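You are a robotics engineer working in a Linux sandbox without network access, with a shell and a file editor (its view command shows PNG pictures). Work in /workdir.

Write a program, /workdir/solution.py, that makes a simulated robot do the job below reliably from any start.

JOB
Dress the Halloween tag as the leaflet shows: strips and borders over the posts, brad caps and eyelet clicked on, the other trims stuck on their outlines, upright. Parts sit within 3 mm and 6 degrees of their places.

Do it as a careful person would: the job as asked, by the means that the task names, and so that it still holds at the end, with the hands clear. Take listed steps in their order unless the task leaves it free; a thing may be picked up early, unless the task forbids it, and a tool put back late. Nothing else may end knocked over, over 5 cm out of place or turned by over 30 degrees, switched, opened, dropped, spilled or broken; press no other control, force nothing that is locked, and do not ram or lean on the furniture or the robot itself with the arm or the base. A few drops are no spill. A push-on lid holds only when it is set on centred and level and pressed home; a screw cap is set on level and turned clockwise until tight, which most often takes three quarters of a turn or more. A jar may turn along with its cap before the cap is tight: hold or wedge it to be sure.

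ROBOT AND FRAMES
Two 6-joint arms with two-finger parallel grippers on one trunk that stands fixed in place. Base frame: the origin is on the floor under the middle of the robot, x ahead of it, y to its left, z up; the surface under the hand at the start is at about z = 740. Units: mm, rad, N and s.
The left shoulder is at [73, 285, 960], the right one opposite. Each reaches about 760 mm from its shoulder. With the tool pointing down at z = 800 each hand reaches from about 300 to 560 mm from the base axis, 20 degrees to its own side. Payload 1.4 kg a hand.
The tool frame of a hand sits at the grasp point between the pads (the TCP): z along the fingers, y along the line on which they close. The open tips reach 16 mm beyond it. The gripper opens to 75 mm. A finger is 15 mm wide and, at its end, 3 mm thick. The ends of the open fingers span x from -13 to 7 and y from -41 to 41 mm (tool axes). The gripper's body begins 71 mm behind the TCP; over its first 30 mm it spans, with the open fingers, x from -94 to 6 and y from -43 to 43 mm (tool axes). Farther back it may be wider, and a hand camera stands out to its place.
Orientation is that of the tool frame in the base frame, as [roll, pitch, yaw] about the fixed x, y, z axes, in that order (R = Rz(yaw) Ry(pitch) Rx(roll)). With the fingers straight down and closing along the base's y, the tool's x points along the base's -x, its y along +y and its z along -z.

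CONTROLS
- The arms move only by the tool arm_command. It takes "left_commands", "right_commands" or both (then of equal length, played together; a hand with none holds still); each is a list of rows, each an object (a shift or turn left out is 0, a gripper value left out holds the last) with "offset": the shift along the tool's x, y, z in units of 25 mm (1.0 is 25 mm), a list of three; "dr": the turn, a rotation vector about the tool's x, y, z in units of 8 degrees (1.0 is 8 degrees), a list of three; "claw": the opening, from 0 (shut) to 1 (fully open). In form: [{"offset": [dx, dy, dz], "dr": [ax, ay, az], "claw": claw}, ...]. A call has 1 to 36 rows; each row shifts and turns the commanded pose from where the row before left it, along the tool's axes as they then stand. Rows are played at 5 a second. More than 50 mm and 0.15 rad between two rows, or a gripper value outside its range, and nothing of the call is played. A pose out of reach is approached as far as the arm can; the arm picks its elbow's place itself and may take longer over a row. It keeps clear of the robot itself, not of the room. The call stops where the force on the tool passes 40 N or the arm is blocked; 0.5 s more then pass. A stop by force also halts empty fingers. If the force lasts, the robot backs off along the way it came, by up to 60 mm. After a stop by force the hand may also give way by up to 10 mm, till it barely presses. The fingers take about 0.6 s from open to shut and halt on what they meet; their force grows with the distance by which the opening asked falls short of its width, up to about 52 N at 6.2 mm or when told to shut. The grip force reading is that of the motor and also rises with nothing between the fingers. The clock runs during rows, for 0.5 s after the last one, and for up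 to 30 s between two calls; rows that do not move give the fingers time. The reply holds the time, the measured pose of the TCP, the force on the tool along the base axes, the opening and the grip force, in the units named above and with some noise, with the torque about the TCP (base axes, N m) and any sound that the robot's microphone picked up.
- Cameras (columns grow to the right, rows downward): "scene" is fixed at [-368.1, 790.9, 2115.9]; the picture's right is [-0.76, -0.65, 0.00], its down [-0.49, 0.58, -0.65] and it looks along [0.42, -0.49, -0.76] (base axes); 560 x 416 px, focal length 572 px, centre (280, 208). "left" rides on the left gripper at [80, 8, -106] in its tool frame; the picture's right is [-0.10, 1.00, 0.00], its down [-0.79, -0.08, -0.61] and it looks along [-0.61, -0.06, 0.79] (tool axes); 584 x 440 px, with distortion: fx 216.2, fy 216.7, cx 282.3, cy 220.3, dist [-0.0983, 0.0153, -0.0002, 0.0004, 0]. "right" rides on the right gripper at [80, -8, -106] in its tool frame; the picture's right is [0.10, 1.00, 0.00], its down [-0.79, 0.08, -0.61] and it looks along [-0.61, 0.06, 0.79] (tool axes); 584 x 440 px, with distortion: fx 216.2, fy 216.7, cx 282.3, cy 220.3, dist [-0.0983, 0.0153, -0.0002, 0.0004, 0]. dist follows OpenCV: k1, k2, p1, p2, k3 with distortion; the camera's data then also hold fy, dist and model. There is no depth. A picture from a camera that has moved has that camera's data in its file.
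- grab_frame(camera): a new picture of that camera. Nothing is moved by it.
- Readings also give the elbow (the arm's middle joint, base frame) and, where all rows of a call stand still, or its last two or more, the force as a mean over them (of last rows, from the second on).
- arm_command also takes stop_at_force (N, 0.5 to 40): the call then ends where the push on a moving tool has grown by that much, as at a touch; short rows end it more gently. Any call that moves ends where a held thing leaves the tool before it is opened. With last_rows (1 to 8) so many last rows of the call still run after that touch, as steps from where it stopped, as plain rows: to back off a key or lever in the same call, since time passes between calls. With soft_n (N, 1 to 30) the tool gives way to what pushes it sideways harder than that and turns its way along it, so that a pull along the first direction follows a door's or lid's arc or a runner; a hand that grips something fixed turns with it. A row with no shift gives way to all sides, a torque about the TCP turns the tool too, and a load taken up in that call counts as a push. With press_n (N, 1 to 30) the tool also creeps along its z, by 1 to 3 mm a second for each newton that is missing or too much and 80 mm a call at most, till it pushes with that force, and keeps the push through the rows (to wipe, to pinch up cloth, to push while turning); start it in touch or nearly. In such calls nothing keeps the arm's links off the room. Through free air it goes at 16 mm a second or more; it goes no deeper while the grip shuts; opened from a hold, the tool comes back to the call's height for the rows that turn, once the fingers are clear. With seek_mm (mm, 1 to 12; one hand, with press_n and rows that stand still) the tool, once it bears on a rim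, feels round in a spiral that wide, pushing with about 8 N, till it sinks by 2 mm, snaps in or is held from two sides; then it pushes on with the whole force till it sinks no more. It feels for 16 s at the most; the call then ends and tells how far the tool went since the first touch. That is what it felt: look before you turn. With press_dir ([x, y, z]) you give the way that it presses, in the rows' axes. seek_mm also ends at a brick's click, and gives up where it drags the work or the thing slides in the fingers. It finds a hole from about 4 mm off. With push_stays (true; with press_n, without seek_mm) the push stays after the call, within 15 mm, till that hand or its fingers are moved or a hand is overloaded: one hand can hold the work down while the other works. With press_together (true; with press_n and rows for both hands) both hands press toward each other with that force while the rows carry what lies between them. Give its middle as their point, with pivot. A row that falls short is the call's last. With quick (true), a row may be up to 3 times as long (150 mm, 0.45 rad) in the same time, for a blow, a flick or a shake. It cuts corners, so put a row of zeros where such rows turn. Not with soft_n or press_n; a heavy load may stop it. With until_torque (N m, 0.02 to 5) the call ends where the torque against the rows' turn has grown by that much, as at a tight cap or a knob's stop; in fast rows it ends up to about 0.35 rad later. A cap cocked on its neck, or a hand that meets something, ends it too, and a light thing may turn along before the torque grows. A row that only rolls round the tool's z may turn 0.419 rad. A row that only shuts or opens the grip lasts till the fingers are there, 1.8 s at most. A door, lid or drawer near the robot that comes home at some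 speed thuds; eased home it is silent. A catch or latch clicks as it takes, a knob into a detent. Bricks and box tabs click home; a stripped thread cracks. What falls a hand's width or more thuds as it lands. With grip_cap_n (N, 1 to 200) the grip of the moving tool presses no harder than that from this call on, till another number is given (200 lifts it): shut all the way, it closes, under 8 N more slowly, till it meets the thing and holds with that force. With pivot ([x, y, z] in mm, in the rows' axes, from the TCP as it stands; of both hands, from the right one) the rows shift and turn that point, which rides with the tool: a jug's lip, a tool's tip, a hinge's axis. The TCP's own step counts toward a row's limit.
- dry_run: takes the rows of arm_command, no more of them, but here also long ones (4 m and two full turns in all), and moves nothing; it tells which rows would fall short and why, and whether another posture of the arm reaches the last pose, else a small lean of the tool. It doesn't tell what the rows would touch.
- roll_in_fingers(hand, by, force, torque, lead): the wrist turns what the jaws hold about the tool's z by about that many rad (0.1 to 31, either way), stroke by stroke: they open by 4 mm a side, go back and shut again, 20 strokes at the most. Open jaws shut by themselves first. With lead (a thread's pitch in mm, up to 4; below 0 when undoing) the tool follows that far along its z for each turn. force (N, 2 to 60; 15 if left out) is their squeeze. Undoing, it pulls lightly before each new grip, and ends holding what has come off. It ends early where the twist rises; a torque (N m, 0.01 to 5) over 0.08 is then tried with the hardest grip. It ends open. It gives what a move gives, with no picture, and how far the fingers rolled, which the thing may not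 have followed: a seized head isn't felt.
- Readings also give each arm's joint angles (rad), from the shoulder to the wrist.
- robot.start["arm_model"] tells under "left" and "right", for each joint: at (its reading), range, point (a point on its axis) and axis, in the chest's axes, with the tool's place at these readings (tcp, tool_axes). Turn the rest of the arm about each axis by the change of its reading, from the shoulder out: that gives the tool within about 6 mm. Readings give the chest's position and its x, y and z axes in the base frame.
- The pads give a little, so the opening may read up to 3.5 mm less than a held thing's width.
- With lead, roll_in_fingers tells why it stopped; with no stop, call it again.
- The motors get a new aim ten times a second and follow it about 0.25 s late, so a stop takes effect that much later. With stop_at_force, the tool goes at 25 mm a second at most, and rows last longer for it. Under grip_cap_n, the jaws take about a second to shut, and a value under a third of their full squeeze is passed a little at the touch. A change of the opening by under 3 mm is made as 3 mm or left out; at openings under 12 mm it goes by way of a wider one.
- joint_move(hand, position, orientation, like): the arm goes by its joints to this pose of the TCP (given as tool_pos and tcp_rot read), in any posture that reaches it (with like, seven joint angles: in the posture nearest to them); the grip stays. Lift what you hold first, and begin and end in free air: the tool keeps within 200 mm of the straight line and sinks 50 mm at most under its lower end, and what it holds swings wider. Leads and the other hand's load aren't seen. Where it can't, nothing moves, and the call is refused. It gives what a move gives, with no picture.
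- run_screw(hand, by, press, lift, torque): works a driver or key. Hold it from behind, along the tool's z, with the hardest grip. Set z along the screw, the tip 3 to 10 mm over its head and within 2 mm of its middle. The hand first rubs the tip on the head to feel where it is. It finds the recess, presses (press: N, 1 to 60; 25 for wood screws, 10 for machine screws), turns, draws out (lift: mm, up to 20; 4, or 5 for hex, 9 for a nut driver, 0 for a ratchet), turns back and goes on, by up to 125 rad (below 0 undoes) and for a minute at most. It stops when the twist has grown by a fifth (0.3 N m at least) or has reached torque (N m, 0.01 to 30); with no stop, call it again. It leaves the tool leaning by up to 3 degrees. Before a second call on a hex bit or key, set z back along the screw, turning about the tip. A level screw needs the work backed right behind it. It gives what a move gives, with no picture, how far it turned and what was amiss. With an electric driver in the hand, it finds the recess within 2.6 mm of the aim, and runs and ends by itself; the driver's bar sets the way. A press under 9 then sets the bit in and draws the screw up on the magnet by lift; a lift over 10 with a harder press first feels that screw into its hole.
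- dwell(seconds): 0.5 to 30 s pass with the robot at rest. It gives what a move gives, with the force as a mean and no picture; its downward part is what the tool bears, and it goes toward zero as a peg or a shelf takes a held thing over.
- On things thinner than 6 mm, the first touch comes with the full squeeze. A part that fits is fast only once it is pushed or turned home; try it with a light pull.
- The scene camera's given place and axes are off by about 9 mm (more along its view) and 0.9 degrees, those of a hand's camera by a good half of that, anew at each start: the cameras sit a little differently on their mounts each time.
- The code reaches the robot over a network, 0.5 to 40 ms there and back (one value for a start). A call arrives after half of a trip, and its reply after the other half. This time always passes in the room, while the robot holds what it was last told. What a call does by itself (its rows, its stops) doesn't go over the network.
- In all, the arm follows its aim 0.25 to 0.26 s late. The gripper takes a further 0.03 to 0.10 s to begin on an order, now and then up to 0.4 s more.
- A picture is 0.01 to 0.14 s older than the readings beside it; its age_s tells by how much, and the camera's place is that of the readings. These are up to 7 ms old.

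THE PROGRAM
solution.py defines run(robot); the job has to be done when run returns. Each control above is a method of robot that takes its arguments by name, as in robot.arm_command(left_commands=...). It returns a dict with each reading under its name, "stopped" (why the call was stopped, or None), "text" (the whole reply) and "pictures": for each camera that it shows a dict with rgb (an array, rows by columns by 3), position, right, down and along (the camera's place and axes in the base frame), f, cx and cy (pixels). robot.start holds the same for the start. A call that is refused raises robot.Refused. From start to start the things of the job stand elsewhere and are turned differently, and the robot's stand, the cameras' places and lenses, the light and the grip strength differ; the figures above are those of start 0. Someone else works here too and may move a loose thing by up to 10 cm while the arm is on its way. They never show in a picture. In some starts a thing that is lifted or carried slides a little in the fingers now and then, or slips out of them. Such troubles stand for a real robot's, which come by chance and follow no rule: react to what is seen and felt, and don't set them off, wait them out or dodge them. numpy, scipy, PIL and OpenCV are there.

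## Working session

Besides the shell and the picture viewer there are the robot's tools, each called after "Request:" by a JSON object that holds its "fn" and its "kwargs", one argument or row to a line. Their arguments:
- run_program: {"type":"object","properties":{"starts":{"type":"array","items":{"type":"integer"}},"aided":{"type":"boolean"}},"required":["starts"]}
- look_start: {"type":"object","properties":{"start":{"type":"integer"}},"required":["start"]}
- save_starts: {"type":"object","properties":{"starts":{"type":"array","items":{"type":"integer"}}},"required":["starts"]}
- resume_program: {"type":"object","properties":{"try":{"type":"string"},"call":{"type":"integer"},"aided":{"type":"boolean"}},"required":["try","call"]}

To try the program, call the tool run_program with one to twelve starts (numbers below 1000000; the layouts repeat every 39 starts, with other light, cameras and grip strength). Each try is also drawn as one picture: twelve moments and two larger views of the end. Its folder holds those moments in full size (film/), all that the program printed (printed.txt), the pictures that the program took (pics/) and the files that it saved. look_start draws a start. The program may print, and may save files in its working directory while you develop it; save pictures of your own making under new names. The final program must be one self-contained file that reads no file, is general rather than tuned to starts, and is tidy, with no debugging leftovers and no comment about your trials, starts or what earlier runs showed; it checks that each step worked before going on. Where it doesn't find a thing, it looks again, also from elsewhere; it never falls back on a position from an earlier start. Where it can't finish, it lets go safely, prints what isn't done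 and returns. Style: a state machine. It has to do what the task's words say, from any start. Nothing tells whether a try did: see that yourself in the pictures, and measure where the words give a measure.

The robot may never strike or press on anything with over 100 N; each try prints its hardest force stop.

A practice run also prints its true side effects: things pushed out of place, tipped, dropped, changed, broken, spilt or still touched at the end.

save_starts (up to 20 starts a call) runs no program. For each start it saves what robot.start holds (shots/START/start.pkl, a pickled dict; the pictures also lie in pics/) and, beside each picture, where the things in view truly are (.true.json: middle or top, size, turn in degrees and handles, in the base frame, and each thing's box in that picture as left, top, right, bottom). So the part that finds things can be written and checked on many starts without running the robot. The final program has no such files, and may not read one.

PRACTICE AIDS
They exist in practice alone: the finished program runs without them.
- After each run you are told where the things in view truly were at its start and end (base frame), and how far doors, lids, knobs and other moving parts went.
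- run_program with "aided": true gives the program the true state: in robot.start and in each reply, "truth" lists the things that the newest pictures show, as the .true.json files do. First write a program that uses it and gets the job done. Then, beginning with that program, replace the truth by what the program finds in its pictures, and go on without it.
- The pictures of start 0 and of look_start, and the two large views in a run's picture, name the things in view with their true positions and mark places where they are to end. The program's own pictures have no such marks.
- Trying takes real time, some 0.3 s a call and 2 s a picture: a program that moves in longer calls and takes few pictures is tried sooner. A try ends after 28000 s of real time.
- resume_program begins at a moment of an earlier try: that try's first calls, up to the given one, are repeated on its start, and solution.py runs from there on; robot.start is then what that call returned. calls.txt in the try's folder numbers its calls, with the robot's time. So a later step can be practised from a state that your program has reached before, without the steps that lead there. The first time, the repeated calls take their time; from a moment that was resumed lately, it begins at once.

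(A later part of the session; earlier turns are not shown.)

```bash
cd /workdir && cat src/a_geometry.py src/b_kit.py src/d_arm.py
```

```text
"""Dress the Halloween tag with two arms and their hand cameras.

All work is done in the tag's frame: the origin is the middle of its top face, x points
to the eyelet end, z up.  The tag's print tells each hand where it truly is; the kit's
parts are known by their shapes and prints and are looked for in the pictures.
Lengths are in mm, angles in rad unless a name says degrees, poses are 4 x 4 matrices.
"""
import collections
import contextlib
import enum
import functools
import itertools
import math
from dataclasses import dataclass, field, replace

import cv2
import numpy as np
from scipy.linalg import block_diag
from scipy.spatial import ConvexHull
from scipy.spatial.transform import Rotation

cv2.setNumThreads(1)

# ---------------------------------------------------------------- geometry

EX, EY, EZ = np.eye(3)
DEG = math.pi / 180
NO_POINTS = np.zeros((0, 3))


def first(items):
    return items[0]


def rot(vector):
    return cv2.Rodrigues(np.asarray(vector, float))[0]


def rotvec(matrix):
    return Rotation.from_matrix(matrix[:3, :3]).as_rotvec()


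def frame(position=(0, 0, 0), rotation=None):
    pose = np.eye(4)
    pose[:3, 3] = position
    if rotation is not None:
        pose[:3, :3] = rotation
    return pose


def flat(x, y, z, yaw=0.0):
    return frame((x, y, z), rot(EZ * yaw))


def inv(pose):
    return frame(-pose[:3, 3] @ pose[:3, :3], pose[:3, :3].T)


def carry(pose, points):
    return np.asarray(points, float) @ pose[:3, :3].T + pose[:3, 3]


def shifted(pose, by):
    return frame(by) @ pose


def about(point, vector):
    """The turn by a rotation vector about a point."""
    turn = rot(vector)
    return frame(point - turn @ point, turn)


def twist(six):
    return frame(six[:3], rot(six[3:]))


def untwist(pose):
    return np.r_[pose[:3, 3], rotvec(pose)]


def blend(a, b, share):
    turn = rot(rotvec(b[:3, :3] @ a[:3, :3].T) * share)
    return frame(a[:3, 3] + (b[:3, 3] - a[:3, 3]) * share, turn @ a[:3, :3])


def unit(vector):
    vector = np.asarray(vector, float)
    return vector / (np.linalg.norm(vector, axis=-1, keepdims=True) + 1e-12)


def norm(vector):
    return float(np.linalg.norm(vector))


def angle_between(a, b):
    return math.acos(np.clip(unit(a) @ unit(b), -1, 1))


def yaw_of(pose):
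    return math.atan2(pose[1, 0], pose[0, 0])


def spread(mm, degrees):
    """Covariance of a pose from the scatter of its place and its turn, one value or three each."""
    return np.diag(np.r_[np.ones(3) * mm, np.ones(3) * degrees * DEG] ** 2)


def ring(radius, count=24, centre=(0, 0)):
    angle = np.arange(count) * 2 * math.pi / count
    return np.c_[np.cos(angle), np.sin(angle)] * radius + centre


def box(x0, x1, y0, y1):
    return np.array([[x0, y0], [x1, y0], [x1, y1], [x0, y1]], float)


def mirrored(*numbers):
    """A closed outline from its half with y >= 0."""
    half = pairs(*numbers)
    return np.r_[half, [p * (1, -1) for p in half[::-1] if p[1] != 0]]


def union(*outlines):
    """The outline of several that overlap."""
    canvas = np.zeros((1400, 1400), np.uint8)
    for outline in outlines:
        cv2.fillPoly(canvas, [np.round(np.asarray(outline) * 10 + 700).astype(np.int32)], 1)
    contour = max(cv2.findContours(canvas, cv2.RETR_EXTERNAL, cv2.CHAIN_APPROX_NONE)[0], key=len)
    return (cv2.approxPolyDP(contour, 1.5, True)[:, 0] - 700) / 10


def pairs(*numbers):
    return np.reshape(numbers, (-1, 2)).astype(float)


def at_height(outline, z):
    return np.c_[outline, np.full(len(outline), float(z))]


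def prism(outline, z0, z1):
    return np.r_[at_height(outline, z0), at_height(outline, z1)]


def lathe(*profile):
    return np.concatenate([at_height(ring(radius, 32), z) for radius, z in profile])


class Solid:
    """A convex body."""

    def __init__(self, corners, tint=None):
        hull = ConvexHull(corners)
        self.corners = np.asarray(corners, float)[hull.vertices]
        self.planes = np.unique(hull.equations.round(5), axis=0)
        self.tint = tint
        self.centre = (self.corners.min(0) + self.corners.max(0)) / 2
        self.radius = np.linalg.norm(self.corners - self.centre, axis=1).max()

    def depth(self, points):
        """Distance outside the body (a lower bound near edges); negative inside."""
        return (points @ self.planes[:, :3].T + self.planes[:, 3]).max(-1)

    def hides(self, eye, points, margin=0.0):
        """Which of the points lie behind this body, grown by the margin, seen from the eye."""
        start = self.planes[:, :3] @ eye + self.planes[:, 3] - margin
        slope = (points - eye) @ self.planes[:, :3].T
        cross = -start / np.where(abs(slope) < 1e-9, 1e-9, slope)
        enter = np.where(slope < 0, cross, 0).max(1)
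        leave = np.where(slope >= 0, cross, 1).min(1)
        return (enter < leave) & (enter < 1)


# ---------------------------------------------------------------- the kit

TABLE_Z, BOARD_Z, STAND_Z = -13.0, -5.0, 3.0        # heights in the tag's frame
BOARD, TABLE_FRONT = box(-180, 150, -330, 330), -228.0

# Tints: the change of log colour (r, g, b) from outside a patch to inside it.
LIGHT, DARK = np.array([1, 1, 1]) / 3, np.array([-1, -1, -1]) / 3
GOLD, ORANGE, RED = np.array([0, 0.6, -0.6]), np.array([0.7, -0.3, -0.4]), np.array([1.0, 0, 0])
PURPLE, GREEN = np.array([0, -0.8, 0.8]), np.array([-1.0, 1.0, 0])
CREAM, GREY = np.array([0, 0.5, 0.5]), np.array([-0.5, -0.9, 1.4])
# Hues: log r/g and log g/b, less those of the board.
GOLD_HUE, ORANGE_HUE, PURPLE_HUE, GREEN_HUE = HUES = (0.04, 0.8), (0.35, 0.38), (0.1, -0.75), (-0.47, 0.42)
NO_PROBES = np.zeros((0, 14))


def probe_rows(points, along, outward, tint, width=0.0, room=99.0):
    """Probes: place, direction along and out of the edge, tint, width (lines only), free room beside it."""
    return np.c_[points, along, outward, np.tile(np.r_[tint, width, room], (len(points), 1))]


def edge(outline, z, tint, pitch=2.0, **kind):
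    """Probes round a closed outline at height z."""
    outline = np.asarray(outline, np.float32)
    if cv2.contourArea(outline, oriented=True) < 0:
        outline = outline[::-1]
    outline = at_height(np.r_[outline, outline[:1]], z)
    sides = np.diff(outline, axis=0)
    run = np.r_[0, np.cumsum(np.linalg.norm(sides, axis=1))]
    count = max(6, round(run[-1] / pitch))
    marks = (np.arange(count) + 0.5) / count * run[-1]
    points = np.stack([np.interp(marks, run, outline[:, k]) for k in range(3)], 1)
    along = unit(sides)[np.searchsorted(run, marks) - 1]
    return probe_rows(points, along, np.cross(along, EZ), tint, **kind)


def dots(centres, size, room):
    points = at_height(centres, 0)
    return np.concatenate([probe_rows(points, np.tile(a, (len(points), 1)), np.tile(b, (len(points), 1)),
                                      LIGHT, size, room) for a, b in ((EX, EY), (EY, EX))])


class Shape:
    """What a thing looks like.

    marks, beneath: edges on its top and on its underside; rim: the top edge of a wall that reaches
    down to the foot; solids: convex bodies that are known by their outline.
    """

    def __init__(self, marks=(), rim=(), beneath=(), solids=(), contrast=0.15, facing_up=True, foot=0.0):
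        self.marks, self.rim, self.beneath = (np.concatenate([NO_PROBES, *rows]) for rows in (marks, rim, beneath))
        self.solids, self.contrast, self.facing_up, self.foot = solids, contrast, facing_up, foot


@dataclass(eq=False)
class Kind:
    """A sort of part.  Its own frame lies at the middle of its underside, x toward the tag's top."""
    name: str
    shape: Shape
    outline: np.ndarray
    height: float
    grips: list = field(default_factory=list)       # x, y, heading of the closing line (degrees), width
    hue: tuple = None                               # its strongest colour
    bodies: list = None                             # the room that it takes, as convex bodies
    wall: tuple = None                              # the heights between which the pads can hold it
    tips: float = 2.0                               # how far the fingertips stay above its underside
    squeeze: float = 15.0                           # N
    anchors: np.ndarray = None                      # the points that must meet their place: holes, stem or corners

    def __post_init__(self):
        self.bodies = self.bodies or [Solid(prism(self.outline, 0, self.height))]
        self.corners = np.concatenate([body.corners for body in self.bodies])
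        self.radius = float(np.linalg.norm(self.outline, axis=1).max())
        self.round = not self.grips
        self.middle = EZ * self.height / 2
        self.wall = self.wall or (0, self.height)
        if self.anchors is None:
            self.anchors = np.zeros((1, 3)) if self.round else at_height(ring(self.radius * 0.7, 4), 0)

    def filling(self):
        """Points all through the part."""
        axes = [np.arange(low, high, 2.0) for low, high in zip(self.corners.min(0), self.corners.max(0))]
        grid = np.stack(np.meshgrid(*axes), -1).reshape(-1, 3)
        return np.concatenate([self.corners, *(grid[body.depth(grid) < 0.01] for body in self.bodies)])


TAG_OUTLINE = mirrored(120, 36, 96, 60, -120, 60)
POSTS, POST_HEIGHT, EYELET_HOLE = pairs(76, 50, 76, -50, -100, 50, -100, -50), 11.5, (104, 0)
STARS = np.array([(11 * i, 11 * j + 5.5 * (i % 2)) for i in range(-10, 11) for j in range(-5, 6 - i % 2)])
STARS = STARS[STARS[:, 0] + abs(STARS[:, 1]) < 150]
PLAQUE = mirrored(14.1, 0, 11.9, 17.5, 0, 15.0, -11.9, 17.5, -14.1, 0)
BOTTLE = mirrored(17.4, 6, 15.7, 10.2, 11.5, 11.8, -3.5, 11.8, -7.6, 10.2, -9.3, 6, -9.8, 3, -15.5, 3, -16.2, 5,
                  -17.6, 5)[:, ::-1]
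TAG_LINES = [box(7, 59, -37.1, 37.1), PLAQUE + (-20, 20.5), BOTTLE + (-20, -20.5),
             *(ring(11.1, 32, (-59, y)) for y in (28, 0, -28))]
TAG = Shape([*(edge(line, 0, LIGHT, 4, width=1.0, room=12) for line in TAG_LINES), dots(STARS, 3.0, 4.5)],
            [edge(TAG_OUTLINE, 0, DARK, 6)], contrast=0.07, foot=BOARD_Z)
TAG_BODY = Shape([edge(TAG_OUTLINE, 0, DARK, 6)], contrast=0.12)


def holes(*centres):
    return [edge(ring(2.85, 16, centre), 3, DARK, 1.5, room=4) for centre in centres]


def strip_kind():
    outline = box(-102, 102, -7, 7)
    ends = edge(outline, 3, ORANGE, 1.5)
    shape = Shape(holes((88, 0), (-88, 0)), [edge(outline, 3, ORANGE, 4), ends[abs(ends[:, 0]) > 101]], contrast=0.1)
    return Kind("strip", shape, outline, 3, [(x, 0, 90, 14) for x in (0, -25, 25)], ORANGE_HUE, tips=-0.7,
                anchors=np.array([88 * EX, -88 * EX]))


def bone_kind():
    bone = union(pairs(-4.3, 7.6, 0.1, 8.8, 4.3, -7.6, -0.1, -8.8),
                 *(ring(2.9, 24, np.multiply(centre, side)) for centre in ((-0.5, 8.7), (-3.7, 7.8)) for side in (1, -1)))
    outline = union(box(-7.5, 7.5, -60, 60), *(ring(5, 24, (x, y * 8.9)) for x in (-5, 5) for y in range(-4, 5)))
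    shape = Shape([*(edge(bone + (0, y), 3, LIGHT, room=4) for y in (27, 0, -27)), *holes((0, 50), (0, -50))],
                  [edge(outline, 3, -RED, 2.5)])
    grips = [(0, y, 0, 20) for y in (0, 18, -18, 27, -27)] + [(0, y, 0, 15) for y in (51, -51)]
    return Kind("bone border", shape, outline, 3, grips, PURPLE_HUE, tips=-1.0, anchors=np.array([50 * EY, -50 * EY]))


def pumpkin_kind():
    wide = mirrored(4.2, 0, 3.6, 5.8, 0.3, 9.3, -4, 10.6, -8, 9.7, -11.2, 6.6, -12.3, 0)
    tall = mirrored(7.4, 0, 7.1, 4, 4, 7, -2, 8.4, -7, 7.6, -11, 4.7, -12.3, 0)
    outline = np.r_[pairs(15.3, -29, 13.7, 15, 10.5, 36), mirrored(6.6, 38, 6.6, 60, -9.2, 60, -9.2, 40, -14.3, 40)]
    rim = edge(outline, 3, -RED, 2.5)
    bodies = np.concatenate([edge(body + (0, y), 3, RED, room=5)
                             for body, y in ((wide, 28.6), (tall, 9.5), (wide, -9.4), (tall, -28.7))])
    clear = (abs(bodies[:, 7]) < 0.8) | (abs(bodies[:, 1]) > 35)
    eyes = [edge(ring(1, 12) * (2.6, 1.5) + (-0.1, y), 3, -RED, room=3) for y in (12.5, 6.4, -25.6, -31.6)]
    shape = Shape([bodies[clear], *eyes, *holes((0, 50), (0, -50))], [rim[abs(rim[:, 1]) > 41]])
    grips = [(0, y, 0, 29) for y in (9, -29)] + [(-1.3, y, 0, 16) for y in (51, -51)]
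    return Kind("pumpkin border", shape, outline, 3, grips, ORANGE_HUE, tips=-1.0, anchors=np.array([50 * EY, -50 * EY]))


def cat_kind():
    cat = pairs(7.8, -13.2, 5.2, -16.3, 5.3, -20, 7.8, -23.3, 0, -23.8, -3.4, -22, -7, -25, -12, -26.2, -17.7, -25.3,
                -18, -27.3, -21.1, -27.3, -21.1, -11.2, -17.7, -11.2, -17.4, -12.7, -12, -11.8, -7, -13, -3.5, -15.4, 0, -12.8)
    moon = pairs(21, 22.3, 21, 26.5, 18, 30.6, 13, 32.2, 8, 30.7, 5, 26.5, 4.7, 23, 5.8, 20, 8.3, 17.4, 7.8, 22, 10, 25.3,
                 14, 26.7, 18, 25.6)
    outline = box(-27, 27, -38, 38)
    shape = Shape([edge(cat, 5, DARK, 1.5), edge(moon, 5, LIGHT, 3, room=4), edge(box(-24.6, 24.6, -35.4, 35.4), 5, -ORANGE, 4)],
                  [edge(outline, 5, ORANGE, 4)], contrast=0.1)
    return Kind("cat picture", shape, outline, 5, [(0, y, 0, 54) for y in (0, 14, -14, 26, -26)], ORANGE_HUE, tips=1.5)


def bat_kind():
    outline = mirrored(6, 2.7, 3.3, 3, 3.3, 6, 5.5, 9, -0.5, 17.5, -1, 12.7, -4.5, 10.2, -3.3, 7.3, -5.7, 4.2, -6.1, 0)
    shape = Shape(rim=[edge(outline, 7, DARK, 1.2)], contrast=0.25, foot=2.5)
    return Kind("bat", shape, outline, 7, [(0, 0, 0, 12), (0, 0, 90, 35)])


def label_kind(name, face, tint, grips, hue=None):
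    outline = face * (np.ptp(face, axis=0) + 1.8) / np.ptp(face, axis=0)
    return Kind(name, Shape([edge(face, 7, tint, 1.5)], contrast=0.25), outline, 7, grips, hue)


def rosette_kind(name, tint, hue):
    shape = Shape([edge(ring(4.55), 12, CREAM, 1.2, room=6)], solids=[Solid(lathe((11.6, 3), (11.6, 10.5)), tint)])
    return Kind(name, shape, ring(11.6), 13, hue=hue, wall=(3, 11), tips=3.5,
                bodies=[Solid(lathe((8.5, 0), (11.6, 3), (11.6, 10.5), (4.5, 13)))])


def cap_kind():
    body = Solid(lathe((7.8, 0), (7.8, 7.5), (6.3, 10.1), (3.5, 11.5), (0.1, 12)), GOLD)
    shape = Shape(beneath=[edge(ring(2.9), 0, DARK, 1.2, room=4)], solids=[body])
    return Kind("brad cap", shape, ring(8), 12, hue=GOLD_HUE, bodies=[body], wall=(0, 9), tips=2.5, squeeze=30)


def eyelet_kind():
    solids = [Solid(lathe((8.8, 0), (8.8, 8)), GOLD), Solid(lathe((3.3, -4.5), (4.3, -3.3), (4.3, 0)), GOLD),
              Solid(lathe((2.6, 8.5), (9.3, 25)), GREY)]
    bodies = [*solids[:2], Solid(lathe((2.6, 8.5), (8.4, 25)))]
    return Kind("eyelet", Shape(solids=solids), ring(9), 8, hue=GOLD_HUE, bodies=bodies, tips=0.8, squeeze=25,
                anchors=np.array([-4.5 * EZ]))


STRIP, BONES, PUMPKINS, CAT, BAT = strip_kind(), bone_kind(), pumpkin_kind(), cat_kind(), bat_kind()
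POISON = label_kind("poison label", PLAQUE, LIGHT, [(0, 0, 0, 30), (0, 0, 90, 36)])
VENOM = label_kind("venom label", BOTTLE, np.array([0, 1.0, 0]), [(0, 4, 0, 25), (0, 0, 90, 37)], GREEN_HUE)
ROSETTES = [rosette_kind("orange rosette", ORANGE, ORANGE_HUE), rosette_kind("purple rosette", PURPLE, PURPLE_HUE),
            rosette_kind("green rosette", GREEN, GREEN_HUE)]
< truncated lines 356-397 >
...e stickiest joint
STIFFNESS = np.array([80, 80, 80, 10, 10, 10]) * 1e3    # N mm per rad
ROW_GRAIN = np.array([0.1] * 3 + [0.01 * DEG] * 3)      # the robot rounds each row to these steps
FULL_GAP, FREE_GRIP = 75.0, 200                         # the widest opening; the force that lifts the grip's limit
TAG_GUESS = (465.0, 30.0, 753.0)                        # the middle of the work area, in the base frame
FINGERTIP = np.array([(0, 0, TIP)])

# What the readings do not tell: one vector of errors, learnt from pictures of the tag.
OFFSET, PLAY, SAG, BASE, MOUNT = slice(0, 6), slice(6, 12), slice(12, 15), slice(15, 21), slice(21, 27)
ERROR_SIZES = np.r_[[0.04] * 6, [0.0015] * 6, [0.004] * 3, [80, 80, 10], [0.02, 0.02, 0.08], [3.5, 3.5, 6], [0.006] * 3]


def spin(axis, angle):
    c, s = math.cos(angle), math.sin(angle)
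    return np.array([[[1, 0, 0], [0, c, -s], [0, s, c]], [[c, 0, s], [0, 1, 0], [-s, 0, c]],
                     [[c, -s, 0], [s, c, 0], [0, 0, 1]]][axis])


def tool_turn(yaw, tilt=0.0, roll=0.0):
    """Fingers down, then leant: tilt swings them away from the camera, roll lowers one of them."""
    return spin(2, yaw) @ spin(0, roll) @ spin(1, -tilt) @ np.diag([-1.0, 1.0, -1.0])


def links(sign, q):
    """The tool's pose in the base frame, and each joint's axis and a point on it."""
    turn = spin(2, sign * q[0])
    points, axes = [np.array([60.0, -300.0 * sign, 960.0])], [sign * EZ] + [turn[:, 1]] * 3
    points.append(points[0] + 20 * turn[:, 0])
    for angle, link in zip(q[1:4], ((0, 0, UPPER_ARM), (-60, 0, 245), (0, 0, WRIST))):
        turn = turn @ spin(1, angle)
        points.append(points[-1] + turn @ link)
    axes.append(sign * turn[:, 0])
    turn = turn @ spin(0, sign * (q[4] - math.pi / 2)) @ spin(2, sign * q[5])
    return frame(points[-1] + turn @ TOOL, turn), np.array(axes + [sign * turn[:, 2]]), np.array(points + points[-1:])


def joints_of(sign, pose):
    """Joint angles for a tool pose in the base frame, or None when the arm is too short."""
    wrist = pose[:3, 3] - pose[:3, :3] @ TOOL - (60.0, -300.0 * sign, 960.0)
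    heading = math.atan2(wrist[1], wrist[0])
    turn = spin(2, -heading) @ pose[:3, :3]
    pitch = (math.atan2(turn[0, 2], turn[2, 2]) + 1) % (2 * math.pi) - 1
    out, up = math.hypot(wrist[0], wrist[1]) - WRIST * math.sin(pitch) - 20, wrist[2] - WRIST * math.cos(pitch)
    bend = (out * out + up * up - UPPER_ARM ** 2 - FOREARM ** 2) / (2 * UPPER_ARM * FOREARM)
    if abs(bend) > 1:
        return None
    elbow = math.acos(bend)
    shoulder = math.atan2(out, up) - math.atan2(FOREARM * math.sin(elbow), UPPER_ARM + FOREARM * bend)
    return np.array([sign * heading, shoulder, elbow + ELBOW_BEND, pitch - shoulder - elbow - ELBOW_BEND,
                     math.pi / 2 - sign * math.asin(np.clip(turn[1, 2], -1, 1)),
                     sign * math.atan2(turn[1, 0], turn[1, 1])])


def weight_on_joints(q):
    """Rough gravity torque on shoulder, elbow and wrist, N m."""
    lean = np.sin(np.cumsum(q[1:4]) - (0, ELBOW_BEND, 0))
    return np.cumsum((lean * (8.5, 5.0, 1.0))[::-1])[::-1]


@functools.lru_cache(64)
def about_shoulder(sign, *six):
    hub = frame((60.0, -300.0 * sign, 960.0))
    return hub @ twist(np.array(six)) @ inv(hub)


def camera_given(picture):
    u, _, v = np.linalg.svd(np.array([picture["right"], picture["down"], picture["along"]]).T)
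    return frame(picture["position"], u @ v)


class Setback(Exception):
    """Something has not gone as planned."""


class Arm:
    """Moves one hand to true poses in the tag's frame, and learns its own errors from what it sees."""

    def __init__(self, robot, side):
        self.robot, self.side, self.sign = robot, side, -1 if side == "left" else 1
        self.q, self.lag = None, np.zeros(6)
        self.aim_known = self.parked = self.snapped = self.taught = False
        self.note(robot.start)
        self.aim, self.commanded = self.q, links(self.sign, self.q)[0]
        self.given_mount = inv(self.commanded) @ camera_given(robot.start["pictures"][side])
        self.start_over(inv(frame(TAG_GUESS)))

    def start_over(self, from_base):
        """Forget what was learnt, and begin from this guess of the base frame."""
        self.from_base, self.errors, self.cov = from_base, np.zeros(len(ERROR_SIZES)), np.diag(ERROR_SIZES ** 2)
        self.see_fingers(self.robot.start["pictures"][self.side], self.robot.start[self.side + "_finger_gap"])

    def note(self, reply):
        side = self.side
        self.reply = reply
        self.gap = reply[side + "_finger_gap"]
        self.snapped |= any(line.startswith("heard") and "snap" in line for line in reply.get("text", "").splitlines())
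        self.moved_to(frame(reply[side + "_tool_pos"], Rotation.from_euler("xyz", reply[side + "_tcp_rot"]).as_matrix()))

    def moved_to(self, reading):
        """Take a new reading; the play of each joint is forgotten as it turns."""
        q = joints_of(self.sign, reading)
        if q is None:
            q = np.delete(self.reply[self.side + "_joint angles"], 2)
        if self.q is not None:
            keep, turned = np.ones(len(self.errors)), abs(q - self.q)
            keep[PLAY] = np.exp(-turned / 0.3 - np.minimum(turned * 2, 0.01))
            self.lag *= math.exp(-turned.max() / 0.15)
            self.errors *= keep
            self.cov = self.cov * np.outer(keep, keep) + np.diag((1 - keep ** 2) * ERROR_SIZES ** 2)
        self.q = q

    def joint_errors(self, q, errors):
        return errors[OFFSET] + errors[PLAY] + np.r_[0, errors[SAG] * weight_on_joints(q), 0, 0]

    def base(self, errors=None):
        """The base frame as this arm finds it."""
        return self.from_base @ about_shoulder(self.sign, *(self.errors if errors is None else errors)[BASE])

    def pose_at(self, q, errors=None):
        errors = self.errors if errors is None else errors
        return self.base(errors) @ links(self.sign, q + self.joint_errors(q, errors))[0]

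    def mount(self, errors=None):
        return self.given_mount @ twist((self.errors if errors is None else errors)[MOUNT])

    @property
    def pose(self):
        return self.pose_at(self.q)

    def joints_for(self, pose, margin=0.0):
        """The readings at which the tool truly has this pose, or None where it is out of reach."""
        q = joints_of(self.sign, inv(self.base()) @ pose)
        if q is None:
            return None
        q = q - self.joint_errors(q, self.errors)
        within = (q > JOINT_LOW + margin).all() and (q < JOINT_HIGH - margin).all() and q[2] > ELBOW_LEAST - 0.15 + 2 * margin
        return q if within else None

    def rates(self, points, q):
        """How points that ride with the tool move with each joint: points by axes by joints."""
        tool, axes, pivots = links(self.sign, q)
        return np.cross(axes, carry(tool, points)[:, None] - pivots).transpose(0, 2, 1)

    def camera(self, errors=None):
        return self.pose_at(self.q, errors) @ self.mount(errors)

    def doubt(self, place):
        """For a pose that follows from the errors: its rates of change with them, and its covariance."""
        back, steps = inv(place(self.errors)), ERROR_SIZES * 1e-3
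        rate = np.array([untwist(back @ place(self.errors + step)) for step in np.diag(steps)]).T / steps
        return rate, rate @ self.cov @ rate.T + spread(0.1, 0.03)

    def learn(self, place, pose, cov):
        """Take in that such a pose has turned out to be this one, with this covariance."""
        rate, doubt = self.doubt(place)
        gain = self.cov @ rate.T @ np.linalg.inv(doubt)
        for _ in range(3):
            self.errors = self.errors + gain @ untwist(inv(place(self.errors)) @ pose)
        self.cov = self.cov - gain @ (doubt - cov) @ gain.T

    def snap(self):
        view = View(self.robot.grab_frame(camera=self.side)["pictures"][self.side])
        view.pose = self.camera()
        view.hand = hand_blockers(self.pose, self.gap)
        return view

    def see_fingers(self, picture, gap):
        """Learn how the camera sits on its mount from the open fingers in its picture."""
        def place(errors):
            return inv(self.mount(errors))

        view, shape, doubt = View(picture), finger_shape(gap), self.doubt(place)[1]
        guess = place(self.errors)
        fit = max((view.fit(shape, guess, doubt, 14, frame(EZ * depth) @ guess) for depth in (0, -7, 7)),
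                  key=lambda fit: fit.score)
        if fit.score > 0.45:
            self.learn(place, fit.pose, fit.cov)

    def see_tag(self, view, search=False, learn=True):
        """Correct the view's pose, and the errors, by the tag in the picture."""
        def place(errors):
            return inv(self.camera(errors))

        doubt = self.doubt(place)[1]
        reach = np.clip(2 + 2 * math.sqrt(doubt[:3, :3].trace()), 4, 10)
        starts = [None]
        if search:
            starts += [view.fit(TAG_BODY, pose, spread(15, 4), 10).pose
                       for pose in view.scan(TAG_BODY, np.zeros(2), search, 0, np.arange(-15, 16, 3) * DEG, 3.0)]
        fit = max((view.fit(TAG, np.eye(4), doubt, reach if start is None else 4, start) for start in starts),
                  key=lambda fit: fit.count)
        if fit.score < (0.56 if search else 0.48) or fit.count < (150 if search else 40):
            return None
        correction = inv(fit.pose)
        if learn:
            self.learn(place, inv(correction @ view.pose), fit.cov)
        view.pose = correction @ view.pose
        view.hand = hand_blockers(view.pose @ inv(self.mount()), self.gap)
        return fit

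    def rows_to(self, goals):
        """Rows through these joint aims, as finely as the robot takes them, and the pose that they lead to."""
        rows, pose = [], self.commanded
        for q in goals:
            step = untwist(inv(pose) @ links(self.sign, q)[0])
            step = np.round(step / ROW_GRAIN) * ROW_GRAIN
            rows.append({"offset": (step[:3] / 25).tolist(), "dr": (step[3:] / (8 * DEG)).tolist()})
            pose = pose @ twist(step)
        return rows, pose

    def allows(self, goals):
        """Whether the robot itself would let the arm go through these joint angles."""
        rows = self.rows_to(goals[::-1 - len(goals) // 36][::-1])[0]
        try:
            return "every row is in reach" in self.robot.dry_run(**{self.side + "_commands": rows})["text"]
        except self.robot.Refused:
            return False

    def play(self, aims, gap=None, **options):
        """Send the arm through these joint aims, in steps that keep within a row's limits."""
        steps, self.parked = [], False
        for start, end in zip((self.aim, *aims), aims):
            whole = untwist(inv(links(self.sign, start)[0]) @ links(self.sign, end)[0])
            count = int(max(norm(whole[:3]) / 42, norm(whole[3:]) / 0.128, abs(end - start).max() / 0.16)) + 1
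            steps += list(np.linspace(start, end, count + 1)[1:])
        while steps:
            (rows, commanded), aim, steps = self.rows_to(steps[:36]), steps[:36][-1], steps[36:]
            if gap is not None:
                rows[0]["claw"] = float(np.clip(gap / FULL_GAP, 0, 1))
            self.note(self.robot.arm_command(**{self.side + "_commands": rows}, **options))
            self.aim, self.commanded = aim, commanded
            if self.reply["stopped"]:
                self.aim, self.commanded, self.aim_known = self.q, links(self.sign, self.q)[0], False
                raise Setback(self.reply["stopped"])

    def renew_aim(self):
        """At the start and after a stop, tell the robot the aim in full.  For free air only."""
        if not self.aim_known:
            with contextlib.suppress(self.robot.Refused):
                self.note(self.robot.joint_move(hand=self.side, position=self.commanded[:3, 3].tolist(),
                                                orientation=Rotation.from_matrix(self.commanded[:3, :3]).as_euler("xyz").tolist()))
                self.aim_known = not self.reply["stopped"]

    def follow(self, goals, gap=None, rest=0):
        """Go through these joint angles, each joint aiming ahead by what its friction costs."""
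        path = np.array([self.q, *goals])
        index = np.arange(len(path))
        ahead = path[np.minimum(index + 2, index[-1])] - path[np.maximum(index - 2, 0)]
        aims = path - DROOP + self.lag + TRAIL * np.clip(ahead / 3e-3, -1, 1)
        self.play([*aims, *[aims[-1]] * rest], gap)

    def glide(self, *poses, pitch=2.5, gap=None, rest=0):
        """Go straight from pose to pose, so many mm a row, as far as they are in reach."""
        goals = []
        for start, end in zip((self.pose, *poses), poses):
            count = int(max(norm(end[:3, 3] - start[:3, 3]) / pitch, norm(rotvec(inv(start) @ end)) / 0.06)) + 1
            goals += [self.joints_for(blend(start, end, (k + 1) / count)) for k in range(count)]
        self.follow([q for q in goals if q is not None] or [self.q], gap, rest)

    def miss(self, pose, points):
        """How far points of the tool are from where this pose puts them: sideways and in height."""
        apart = carry(self.pose, points) - carry(pose, points)
        return np.linalg.norm(apart[:, :2], axis=1).max(), abs(apart[:, 2]).max()

    def steer(self, pose, points=FINGERTIP, sideways=1.0, height=1.0, tries=4):
        """Correct the pose in small steps until these points of the tool are close enough."""
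        points = np.r_[points, points.mean(0) + 10 * np.r_[np.eye(3), -np.eye(3)]]
        for _ in range(tries):
            if (np.array(self.miss(pose, points[:-6])) < (sideways, height)).all():
                return
            wanted = (carry(pose, points) - carry(self.pose, points)).ravel()
            rates = (self.base()[:3, :3] @ self.rates(points, self.q)).reshape(-1, 6)
            step = np.linalg.solve(rates.T @ rates + np.diag(RELUCTANCE ** 2) * len(points), rates.T @ wanted)
            goal = self.q + step
            self.follow([goal])
            self.lag = np.clip(self.lag + 0.35 * (goal - self.q), -TRAIL / 2, TRAIL / 2)

    def settle(self, pose, points, sideways, height):
        """Steer, then take the lead off the aim, so that the hand stays where it is."""
        for _ in range(3):
            self.steer(pose, points, sideways, height)
            self.play([self.q])
            if (np.array(self.miss(pose, points)) < (sideways + 0.5, height + 0.7)).all():
                return

    def push(self, point, forces):
        """Press down at this point of the tool with each force in turn: the soft joints are the spring."""
        give = -self.rates(np.array([point]), self.q)[0, 2] / STIFFNESS
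        self.play([self.q + give * force for force in forces])

    def grip(self, gap, force=None):
        options = {} if force is None else {"grip_cap_n": force}
        self.play([self.aim] * (1 if gap or force == FREE_GRIP else 3), gap, **options)
```

```bash
cd /workdir && tail -n 42 src/b_kit.py && head -n 16 src/d_arm.py && cat src/e_room.py src/f_bench.py
```

```text
              Solid(lathe((2.6, 8.5), (9.3, 25)), GREY)]
    bodies = [*solids[:2], Solid(lathe((2.6, 8.5), (8.4, 25)))]
    return Kind("eyelet", Shape(solids=solids), ring(9), 8, hue=GOLD_HUE, bodies=bodies, tips=0.8, squeeze=25,
                anchors=np.array([-4.5 * EZ]))


STRIP, BONES, PUMPKINS, CAT, BAT = strip_kind(), bone_kind(), pumpkin_kind(), cat_kind(), bat_kind()
POISON = label_kind("poison label", PLAQUE, LIGHT, [(0, 0, 0, 30), (0, 0, 90, 36)])
VENOM = label_kind("venom label", BOTTLE, np.array([0, 1.0, 0]), [(0, 4, 0, 25), (0, 0, 90, 37)], GREEN_HUE)
ROSETTES = [rosette_kind("orange rosette", ORANGE, ORANGE_HUE), rosette_kind("purple rosette", PURPLE, PURPLE_HUE),
            rosette_kind("green rosette", GREEN, GREEN_HUE)]
CAP, EYELET = cap_kind(), eyelet_kind()
TWO_FACED = (STRIP, BONES, POISON)      # these look much the same when turned half round

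# The hand, in the tool's frame, with y counted from a finger's inner face.
TIP, TIP_HALF_WIDTH = 14.8, 7.0
FINGER_EDGE = np.array([(6.5, 22.9, -50.0), (6.6, 15.6, -32.5), (6.4, 7.5, -13.0), (6.4, 5.1, 0.3), (6.5, 2.6, 14.0),
                        (5.3, 0.4, 14.9), (-4.4, 0.0, 14.1), (-17.1, 0.1, 0.4), (-30.1, 1.0, -14.2), (-43.4, 1.9, -28.8)])
FINGER_CUTS = np.array([(TIP, -7, 7, 0, 3), (8, -12, 7, 0, 4), (0, -18, 7, 0, 5.3), (-13, -32, 7, 0.5, 8),
                        (-32, -60, 7, 1, 16), (-43, -92, 8, 2, 21), (-66, -92, 11, 3, 24)])     # z, x range, y range
FINGER_SOLIDS = [[Solid(np.concatenate([at_height(box(*cut[1:]) * (1, side), cut[0]) for cut in cuts]))
                  for cuts in (FINGER_CUTS[:4], FINGER_CUTS[3:])] for side in (1, -1)]
HAND_BODY = Solid(prism(box(-94, 11, -45, 45), -190, -64))
CAMERA_BODY = Solid(prism(box(66, 102, -24, 24), -138, -97))


def finger_shape(gap):
    """The outlines that the two fingers show to their own camera."""
    groups = []
    for side in (1, -1):
        corners = (FINGER_EDGE + EY * gap / 2) * (1, side, 1)
        for a, b in zip(corners, corners[1:]):
            count = 2 + int(norm(b - a) / 3.5)
            points = a + (b - a) * (np.arange(count)[:, None] + 0.5) / count
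            along = np.tile(unit(b - a), (count, 1))
            groups.append(probe_rows(points, along, -side * unit(np.cross(along, points - (80, 0, -106))), DARK))
    return Shape(groups, contrast=0.25, facing_up=False)


def hand_blockers(tool, gap):
    return [(HAND_BODY, tool)] + [(solid, tool @ frame(EY * side * gap / 2))
                                  for side, solids in zip((1, -1), FINGER_SOLIDS) for solid in solids]


# ---------------------------------------------------------------- one arm

JOINT_LOW = np.array([-2.583, -1.536, 0.035, -1.536, 0.035, -2.059])
JOINT_HIGH = np.array([3.019, 2.059, 3.054, 1.536, 3.107, 2.059])
UPPER_ARM, FOREARM, ELBOW_BEND, WRIST, TOOL = 264.0, 252.24, 0.2402, 74.0, np.array([44.0, 0.0, 166.3])
ELBOW_STEADY, ELBOW_LEAST = 0.8, 0.55                   # a straighter arm wavers, and cannot be steered
TRAIL = np.array([3, 13, 4.3, 2.6, 6, 4]) * 1e-3        # how far friction holds each joint behind its aim
DROOP = np.array([0, 3, 0, 0, 0, 0]) * 1e-3             # how far its weight takes it beyond
RELUCTANCE = np.array([50, 170, 50, 40, 40, 15])        # mm per rad: fine steering spares the stickiest joint
STIFFNESS = np.array([80, 80, 80, 10, 10, 10]) * 1e3    # N mm per rad
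ROW_GRAIN = np.array([0.1] * 3 + [0.01 * DEG] * 3)      # the robot rounds each row to these steps
FULL_GAP, FREE_GRIP = 75.0, 200                         # the widest opening; the force that lifts the grip's limit
TAG_GUESS = (465.0, 30.0, 753.0)                        # the middle of the work area, in the base frame
FINGERTIP = np.array([(0, 0, TIP)])


# ---------------------------------------------------------------- keeping clear

def blocks(half_x, half_y, top, *centres):
    return [prism(box(-half_x, half_x, -half_y, half_y) + centre, BOARD_Z, top) for centre in pairs(*centres)]


# What is built onto the board: the tag with its posts and its nest, and the stands that the parts come on.
POST_BODIES = [prism(ring(2.5, 8, post), 0, POST_HEIGHT) for post in POSTS]
FIXTURES = [prism(BOARD, TABLE_Z, BOARD_Z), prism(TAG_OUTLINE, BOARD_Z, 0), *POST_BODIES,
            *blocks(11, 3, 0, 65, 63, 65, -63, -82, 63, -82, -63), *blocks(3, 10, 0, 123, 24, 123, -24, -123, 24, -123, -24),
            *blocks(5, 5, STAND_Z, 60, 105, 60, -105, -60, 105, -60, -105), *blocks(6, 6, STAND_Z, 35, 200, 35, 260),
            *blocks(10.5, 6, STAND_Z, 100, 200, 100, 260), *blocks(21, 32, STAND_Z, -40, 230),
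            *blocks(3, 11, STAND_Z, -124, 230), *blocks(9, 12, STAND_Z, 95, -190, 95, -270),
            *blocks(9, 9, STAND_Z, 20, -170, 20, -230, 20, -290), *blocks(10, 10, STAND_Z, -60, -230)]
LEAFLET_FOOT, LEAFLET_LEAN, LEAFLET_TOP, LEAFLET_HALF_WIDTH = 164, 25 * DEG, 262, 215
LEAFLET = pairs(0, -13, 128, 262, 200, -13).repeat(2, 0)
LEAFLET = np.c_[LEAFLET[:, 0] + LEAFLET_FOOT, [LEAFLET_HALF_WIDTH, -LEAFLET_HALF_WIDTH] * 3, LEAFLET[:, 1]]
FLOOR = at_height(box(-600, TABLE_FRONT, -700, 700), TABLE_Z)
CLOTH = prism(pairs(150, -470, 170, -420, 210, -397, 258, -352, 330, -400, 330, -560, 165, -550), TABLE_Z, 40)
WALL = prism(box(-520, 360, -700, -610), TABLE_Z, 1000)
SHELF_CORNER = (146, 0, 890)        # the upper front edge of the robot's own shoulder plate, in the base frame
BODY_ROOM = 4.0


def skin(rings, pitch):
    """Points round a body that is given as rectangles: z, x range, y range."""
    return np.concatenate([edge(box(*cut[1:]), cut[0], LIGHT, pitch)[:, :3] for cut in rings] +
                          [at_height(box(*cut[1:]), cut[0]) for cut in rings])


def finger_rings(*levels):
    return [[np.interp(-z, -FINGER_CUTS[:, 0], column) for column in FINGER_CUTS.T] for z in levels]


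FINGER_SKIN = np.r_[skin(finger_rings(TIP, 12, 9, 6, 3, 0), 3.5), skin(finger_rings(-4, -8, -13, -18, -24, -32), 7)]
BODY_SKIN = np.r_[skin([(-43, -92, 8, -36, 36), (-64, -94, 11, -45, 45), (-125, -94, 11, -45, 45), (-190, -94, 11, -45, 45)], 18),
                  skin([(z, 66, 102, -24, 24) for z in (-97, -138)], 10)]


@functools.lru_cache(256)
def finger_points(gap):
    return np.r_[FINGER_SKIN + EY * gap / 2, (FINGER_SKIN + EY * gap / 2) * (1, -1, 1)]


class Relief:
    """The heights of all that a hand must keep off, as maps with cells of 1 mm."""

    CORNER, CELLS = np.array([-520, -700]), (880, 1400)

    def __init__(self, bodies, base=None):
        heights = np.full(self.CELLS, TABLE_Z, np.float32)
        self.highest = max(corners[:, 2].max() for corners in bodies)
        for corners in sorted([*bodies, CLOTH, WALL], key=lambda corners: corners[:, 2].max()):
            outline = np.round((corners[:, :2] - self.CORNER)[:, ::-1] * 8).astype(np.int32)
            cv2.fillConvexPoly(heights, cv2.convexHull(outline), float(corners[:, 2].max()), shift=3)
        x, y = (np.arange(count) + low for count, low in zip(self.CELLS, self.CORNER))
        slope = np.minimum((x[x > LEAFLET_FOOT] - LEAFLET_FOOT) / math.tan(LEAFLET_LEAN) + TABLE_Z + 10, LEAFLET_TOP)
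        heights[np.ix_(x > LEAFLET_FOOT, abs(y) < LEAFLET_HALF_WIDTH)] = slope[:, None]
        if base is not None:
            shelf = carry(base, SHELF_CORNER)
            heights[x < shelf[0]] = np.maximum(heights[x < shelf[0]], shelf[2])
        self.maps = {0: heights}

    def height(self, points, margin=0):
        """The ground under points, taking in what stands up to the margin aside."""
        if margin not in self.maps:
            self.maps[margin] = cv2.dilate(self.maps[0], cv2.getStructuringElement(cv2.MORPH_ELLIPSE, (2 * margin + 1,) * 2))
        cells = np.clip(np.round(np.asarray(points)[..., :2] - self.CORNER).astype(int), 0, np.array(self.CELLS) - 1)
        return self.maps[margin][cells[..., 0], cells[..., 1]]

    def over(self, points, margin=0):
        return (points[..., 2] - self.height(points, margin)).min(-1)

    def room(self, tool, gap, margin=1):
        """How far the hand could sink from this pose before it touches."""
        return min(self.over(carry(tool, finger_points(round(gap))), margin), self.over(carry(tool, BODY_SKIN), 5) - BODY_ROOM)


def raised(tool, points, level):
    """The tool lifted until none of these points that ride with it is under the level."""
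    return shifted(tool, EZ * max(0.0, level - carry(tool, points)[:, 2].min()))


def reachable(arm, pose, step, most, margin=0.0):
    """The poses in reach, of those that lie step by step from this one toward the arm's handiest spot."""
    toward = unit((carry(arm.base(), (350, -220 * arm.sign, 0)) - pose[:3, 3]) * (1, 1, 0))
    poses = (shifted(pose, toward * by) for by in range(0, most, step))
    return (pose for pose in poses if arm.joints_for(pose, margin) is not None)


def route(arm, relief, start, goal, gap, load=NO_POINTS):
    """Joint angles that lead from one pose over everything to another, or None."""
    points = np.r_[finger_points(round(gap))[::3], BODY_SKIN, load]
    level = relief.highest + 12

    def leg(a, b):
        ends = arm.joints_for(a), arm.joints_for(b)
        if ends[0] is None or ends[1] is None:
            return None
        count = int(max(norm(b[:3, 3] - a[:3, 3]) / 28, abs(ends[1] - ends[0]).max() / 0.085, norm(rotvec(inv(a) @ b)) / 0.085)) + 2
        goals = []
        for time in np.arange(1, count + 1) / count:
            share = time - math.sin(2 * math.pi * time) / (4 * math.pi)
            swung = arm.pose_at(ends[0] + (ends[1] - ends[0]) * share)
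            straight = frame(a[:3, 3] + (b[:3, 3] - a[:3, 3]) * share, swung[:3, :3])
            for pose in (raised(straight, points, level), raised(swung, points, level)):
                q = arm.joints_for(pose)
                if q is not None and relief.over(carry(pose, points), 5) > 3:
                    break
            else:
                return None
            goals.append(q)
        return goals

    up, down = (next(reachable(arm, raised(end, points, level), 5, 60), None) for end in (start, goal))
    if up is None or down is None:
        return None
    hubs = [arm.base() @ frame((x, -arm.sign * y, z), tool_turn(arm.sign * yaw * DEG, 10 * DEG))
            for x, y, z, yaw in ((360, 230, 850, 15), (330, 300, 940, 0), (340, 100, 900, 35))]
    for stops in ([], *([hub] for hub in hubs), *([shifted(up, EZ * 70), hub, shifted(down, EZ * 70)] for hub in hubs)):
        stops = [up, *stops, down]
        legs = [leg(a, b) for a, b in zip(stops, stops[1:])]
        if None not in legs:
            rise = [arm.joints_for(blend(start, up, share)) for share in (0.1, 0.25, 0.5, 0.8, 1, 1)]
            fall = [arm.joints_for(blend(down, goal, share)) for share in (0.4, 0.75, 1)]
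            goals = rise * int(up[2, 3] > start[2, 3] + 4) + sum(legs, []) + fall * int(down[2, 3] > goal[2, 3] + 1)
            return [q for q in goals if q is not None]
    return None


# ---------------------------------------------------------------- what lies where

STANDS = [(STRIP, 0, 105), (STRIP, 0, -105), (PUMPKINS, 100, 230), (BONES, 35, 230), (CAT, -40, 230), (BAT, -124, 230),
          (POISON, 95, -190), (VENOM, 95, -270)]
SIGHT, FAR_SIGHT = 240.0, 330.0     # how far a round part cannot be missed, and can still be told
PALE_FIXTURES = [corners for corners in FIXTURES if corners[:, 2].max() == STAND_Z] + [LEAFLET, FLOOR]


def tipped(degrees, heading=0.0):
    """The turn that leans a part's axis so far toward this heading."""
    return rot(EZ * heading) @ rot(EY * degrees * DEG)


def lean_of(pose):
    return math.acos(np.clip(pose[2, 2], -1, 1))


# How a round part may rest: its lean in degrees, the headings to try, whether it is propped on something,
# and the handicap of that guess.
RESTS = [(CAP, 0, 1, False, 0), (CAP, 180, 1, False, 0), (CAP, 90, 12, False, 0.08),
         (EYELET, 92, 24, False, 0), (EYELET, 120, 12, True, 0.12), (EYELET, 65, 12, True, 0.15),
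         (EYELET, 0, 1, False, 0.2), (EYELET, 180, 1, False, 0.2),
         *((kind, *rest) for kind in ROSETTES
           for rest in ((0, 1, False, 0), (25, 8, True, 0.06), (180, 1, False, 0.12), (90, 8, False, 0.12)))]


def sighted(eye, point, height):
    """Where the line of sight through a point has this height."""
    return eye + (point - eye) * (eye[2] - height) / (eye[2] - point[2])


def levels_along(ground, eye, point, above):
    """The levels on which a thing may lie whose middle, so far above them, is on this line of sight."""
    def near(level):
        return set(np.round(ground.height(sighted(eye, point, level + above)[:2] + ring(3, 4))).tolist())

    met = {level for level in set.union(*map(near, (TABLE_Z, BOARD_Z, STAND_Z))) if level < 15}
    return [level for level in met if level in near(level)] or sorted(met)[:1]


def settled(ground, eye, kind, pose):
    """A propped part, slid along the line of sight to where it just touches the ground."""
    steps = np.arange(-12.0, 12.5)
    shifts = steps[:, None] * unit(pose[:3, 3] - eye)
    gaps = ground.over(carry(pose, kind.filling) + shifts[:, None])
    return shifted(pose, shifts[np.argmin(abs(gaps) + 0.15 * abs(steps))])


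def is_propped(pose):
    return 4 < (lean_of(pose) / DEG) % 90 < 86


def level_spread(pose, mm, degrees, yaw=0.0):
    """Covariance of a pose in its own axes, from its scatter along and about level axes with this yaw."""
    own = np.kron(np.eye(2), pose[:3, :3].T @ rot(EZ * yaw))
    return own @ spread(mm, degrees) @ own.T


def resting_doubt(pose, sideways, propped, yaw=15.0):
    """Covariance of a thing that lies level or else is propped on something."""
    height, lean = (3.0, 20.0) if propped else (0.3, 0.5)
    return level_spread(pose, (sideways, sideways, height), (lean, lean, yaw))


@dataclass(eq=False)
class Item:
    """One part of the kit, where it was last seen."""
    kind: Kind
    pose: np.ndarray
    distance: float = math.inf                      # from how far
    placed: bool = False

    @property
    def middle(self):
        return carry(self.pose, self.kind.middle)

    def corners(self):
        return [carry(self.pose, body.corners) for body in self.kind.bodies]

    def off_sight(self, eye, point):
        """How far it lies beside the line of sight through a point."""
        return norm(np.cross(self.middle - eye, unit(point - eye)))


class Bench:
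    """The parts that have been found, kept up to date from each picture."""

    def __init__(self):
        self.items = []
        self.failed = collections.defaultdict(list)     # for each kind, the poses of the tool that did not work

    def loose(self, kind):
        return [item for item in self.items if item.kind is kind and not item.placed]

    def bodies(self, but=None):
        return FIXTURES + [corners for item in self.items if item is not but for corners in item.corners()]

    def blockers(self, but=None):
        return [(body, item.pose) for item in self.items if item is not but for body in item.kind.bodies]

    def ground(self, but=None):
        """The heights of what may bear a loose part."""
        flats = [corners for item in self.items if item is not but and not item.kind.round for corners in item.corners()]
        return Relief([corners for corners in FIXTURES if corners[:, 2].max() < POST_HEIGHT] + flats)

    def identify(self, view, ground, hue, point):
        """The round part that best explains a patch of this hue, or None."""
        eye, guesses, results = view.pose[:3, 3], [], []
        pale = PALE_FIXTURES + [corners for item in self.items if not item.kind.round for corners in item.corners()]
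        for level in levels_along(ground, eye, point, 7):
            portrait = Portrait(view, sighted(eye, point, level + 7), hue, pale)
            for kind, lean, count, propped, handicap in RESTS:
                if kind.hue == hue and portrait.share_seen > 0.85:
                    turns = [tipped(lean, 2 * math.pi * k / count) for k in range(count)]
                    share, middle, turn = max(((*portrait.match(kind, turn), turn) for turn in turns), key=first)
                    middle = sighted(eye, middle, level + ((kind.middle - kind.corners) @ turn[2]).max())
                    guesses.append((share - handicap, kind, frame(middle - turn @ kind.middle, turn), propped))
        for merit, kind, guess, propped in guesses:
            if merit > max(0.4, max(map(first, guesses)) - 0.15):
                fit = view.fit(kind.shape, guess, resting_doubt(guess, 2.0, propped), view.reach(guess, 2.0))
                if fit.score > 0.3 and merit + 0.5 * fit.score > 0.85:
                    pose = settled(ground, eye, kind, fit.pose) if propped else fit.pose
                    results.append((merit + 0.5 * fit.score, Item(kind, pose, norm(pose[:3, 3] - eye))))
        return max(results, key=first)[1] if results else None

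    def notice(self, view):
        """Take in the round parts that a picture shows anew or from nearer, and forget those that are gone."""
        eye, ground = view.pose[:3, 3], self.ground()
        known = {hue: [corners for item in self.items if item.kind.hue == hue and (item.placed or not item.kind.round)
                       for corners in item.corners()] + [LEAFLET, FLOOR] + POST_BODIES * (hue == GOLD_HUE) for hue in HUES}
        view.heed([])
        patches = view.patches(known)
        for item in [item for item in self.items if item.kind.round and not item.placed]:
            distance = norm(item.middle - eye)
            if distance < min(SIGHT, 1.2 * item.distance) and self.in_view(view, item):
                if not any(hue == item.kind.hue and item.off_sight(eye, point) < 12 for hue, point in patches):
                    self.items.remove(item)
        for hue, point in patches:
            same = [item for item in self.items if item.kind.round and item.kind.hue == hue and item.off_sight(eye, point) < 12]
            old = min(same, key=lambda item: item.off_sight(eye, point), default=None)
            if old is None and norm(point - eye) < FAR_SIGHT or old and norm(old.middle - eye) < 0.85 * old.distance:
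                view.heed(self.blockers(but=old))
                new = self.identify(view, ground, hue, point)
                if new:
                    self.enter(new, old)

    def enter(self, new, old=None):
        """Note a sighting; it stands for any loose part that was thought to be in that spot."""
        twins = [item for item in self.items if item.kind.round and norm(item.middle - new.middle) < 11]
        old = old or next(iter(twins), None)
        if old is None:
            self.items.append(new)
        elif not old.placed:
            old.kind, old.pose, old.distance = new.kind, new.pose, new.distance
            self.items = [item for item in self.items if item is old or item.placed or item not in twins]

    def in_view(self, view, item):
        view.heed(self.blockers(but=item))
        return view.sees(item.middle + at_height(ring(8, 6), 3), 2.0).all()

    def fit(self, view, item, cov, slack):
        """Fit a part that is within the slack of where it is thought to be; a small one's size tells nothing of its distance."""
        view.heed(self.blockers(but=item))
        fit = view.best_fit(item.kind.shape, item.pose, cov, view.reach(item.pose, slack))
        if item.kind.radius < 25:
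            sight, turn = unit(carry(fit.pose, item.kind.middle) - view.pose[:3, 3]), item.pose[:3, :3]
            weight = turn @ np.linalg.solve(cov[:3, :3], sight @ turn)
            fit.pose = shifted(fit.pose, sight * (weight @ (item.pose - fit.pose)[:3, 3]) / (weight @ sight))
        return fit

    def seek(self, view, item, centre):
        """The pose of a flat part that lies anyhow around this point, or None."""
        kind, eye, ground, results = item.kind, view.pose[:3, 3], self.ground(but=item), []
        view.heed(self.blockers(but=item))
        step = min(3.0 / kind.radius, 0.15)
        count = int(math.pi / step / (2 if kind in TWO_FACED else 1))
        guesses = [(item.pose, is_propped(item.pose))]
        for found in view.scan(kind.shape, centre, 115, -1.0, yaw_of(item.pose) + np.arange(-count, count + 1) * step):
            for level, propped in ((STAND_Z, False), (0, False), (BOARD_Z, False), (TABLE_Z, False), (-1, True)):
                top = sighted(eye, found[:3, 3] + EZ * kind.height, level + kind.height)
                guesses.append((flat(*top[:2], level, yaw_of(found)), propped))
        for guess, propped in guesses:
            if abs(ground.over(carry(guess, kind.filling))) < (12 if propped else 1.6):
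                fit = view.fit(kind.shape, guess, resting_doubt(guess, 3.0, propped, 4.0), view.reach(guess, 3.0))
                if fit.sure:
                    pose = settled(ground, eye, kind, fit.pose) if propped else fit.pose
                    results.append((fit.count * fit.score * (0.8 if propped else 1.0), pose))
        return max(results, key=first)[1] if results else None

    def confirm(self, view, item):
        """Find a part anew in a picture that was aimed at it; tell whether it is there."""
        item.distance = math.inf
        self.notice(view)
        if not item.kind.round:
            pose = self.seek(view, item, item.pose[:3, 3])
            item.pose = item.pose if pose is None else pose
            return pose is not None
        return item in self.items and item.distance < math.inf
```

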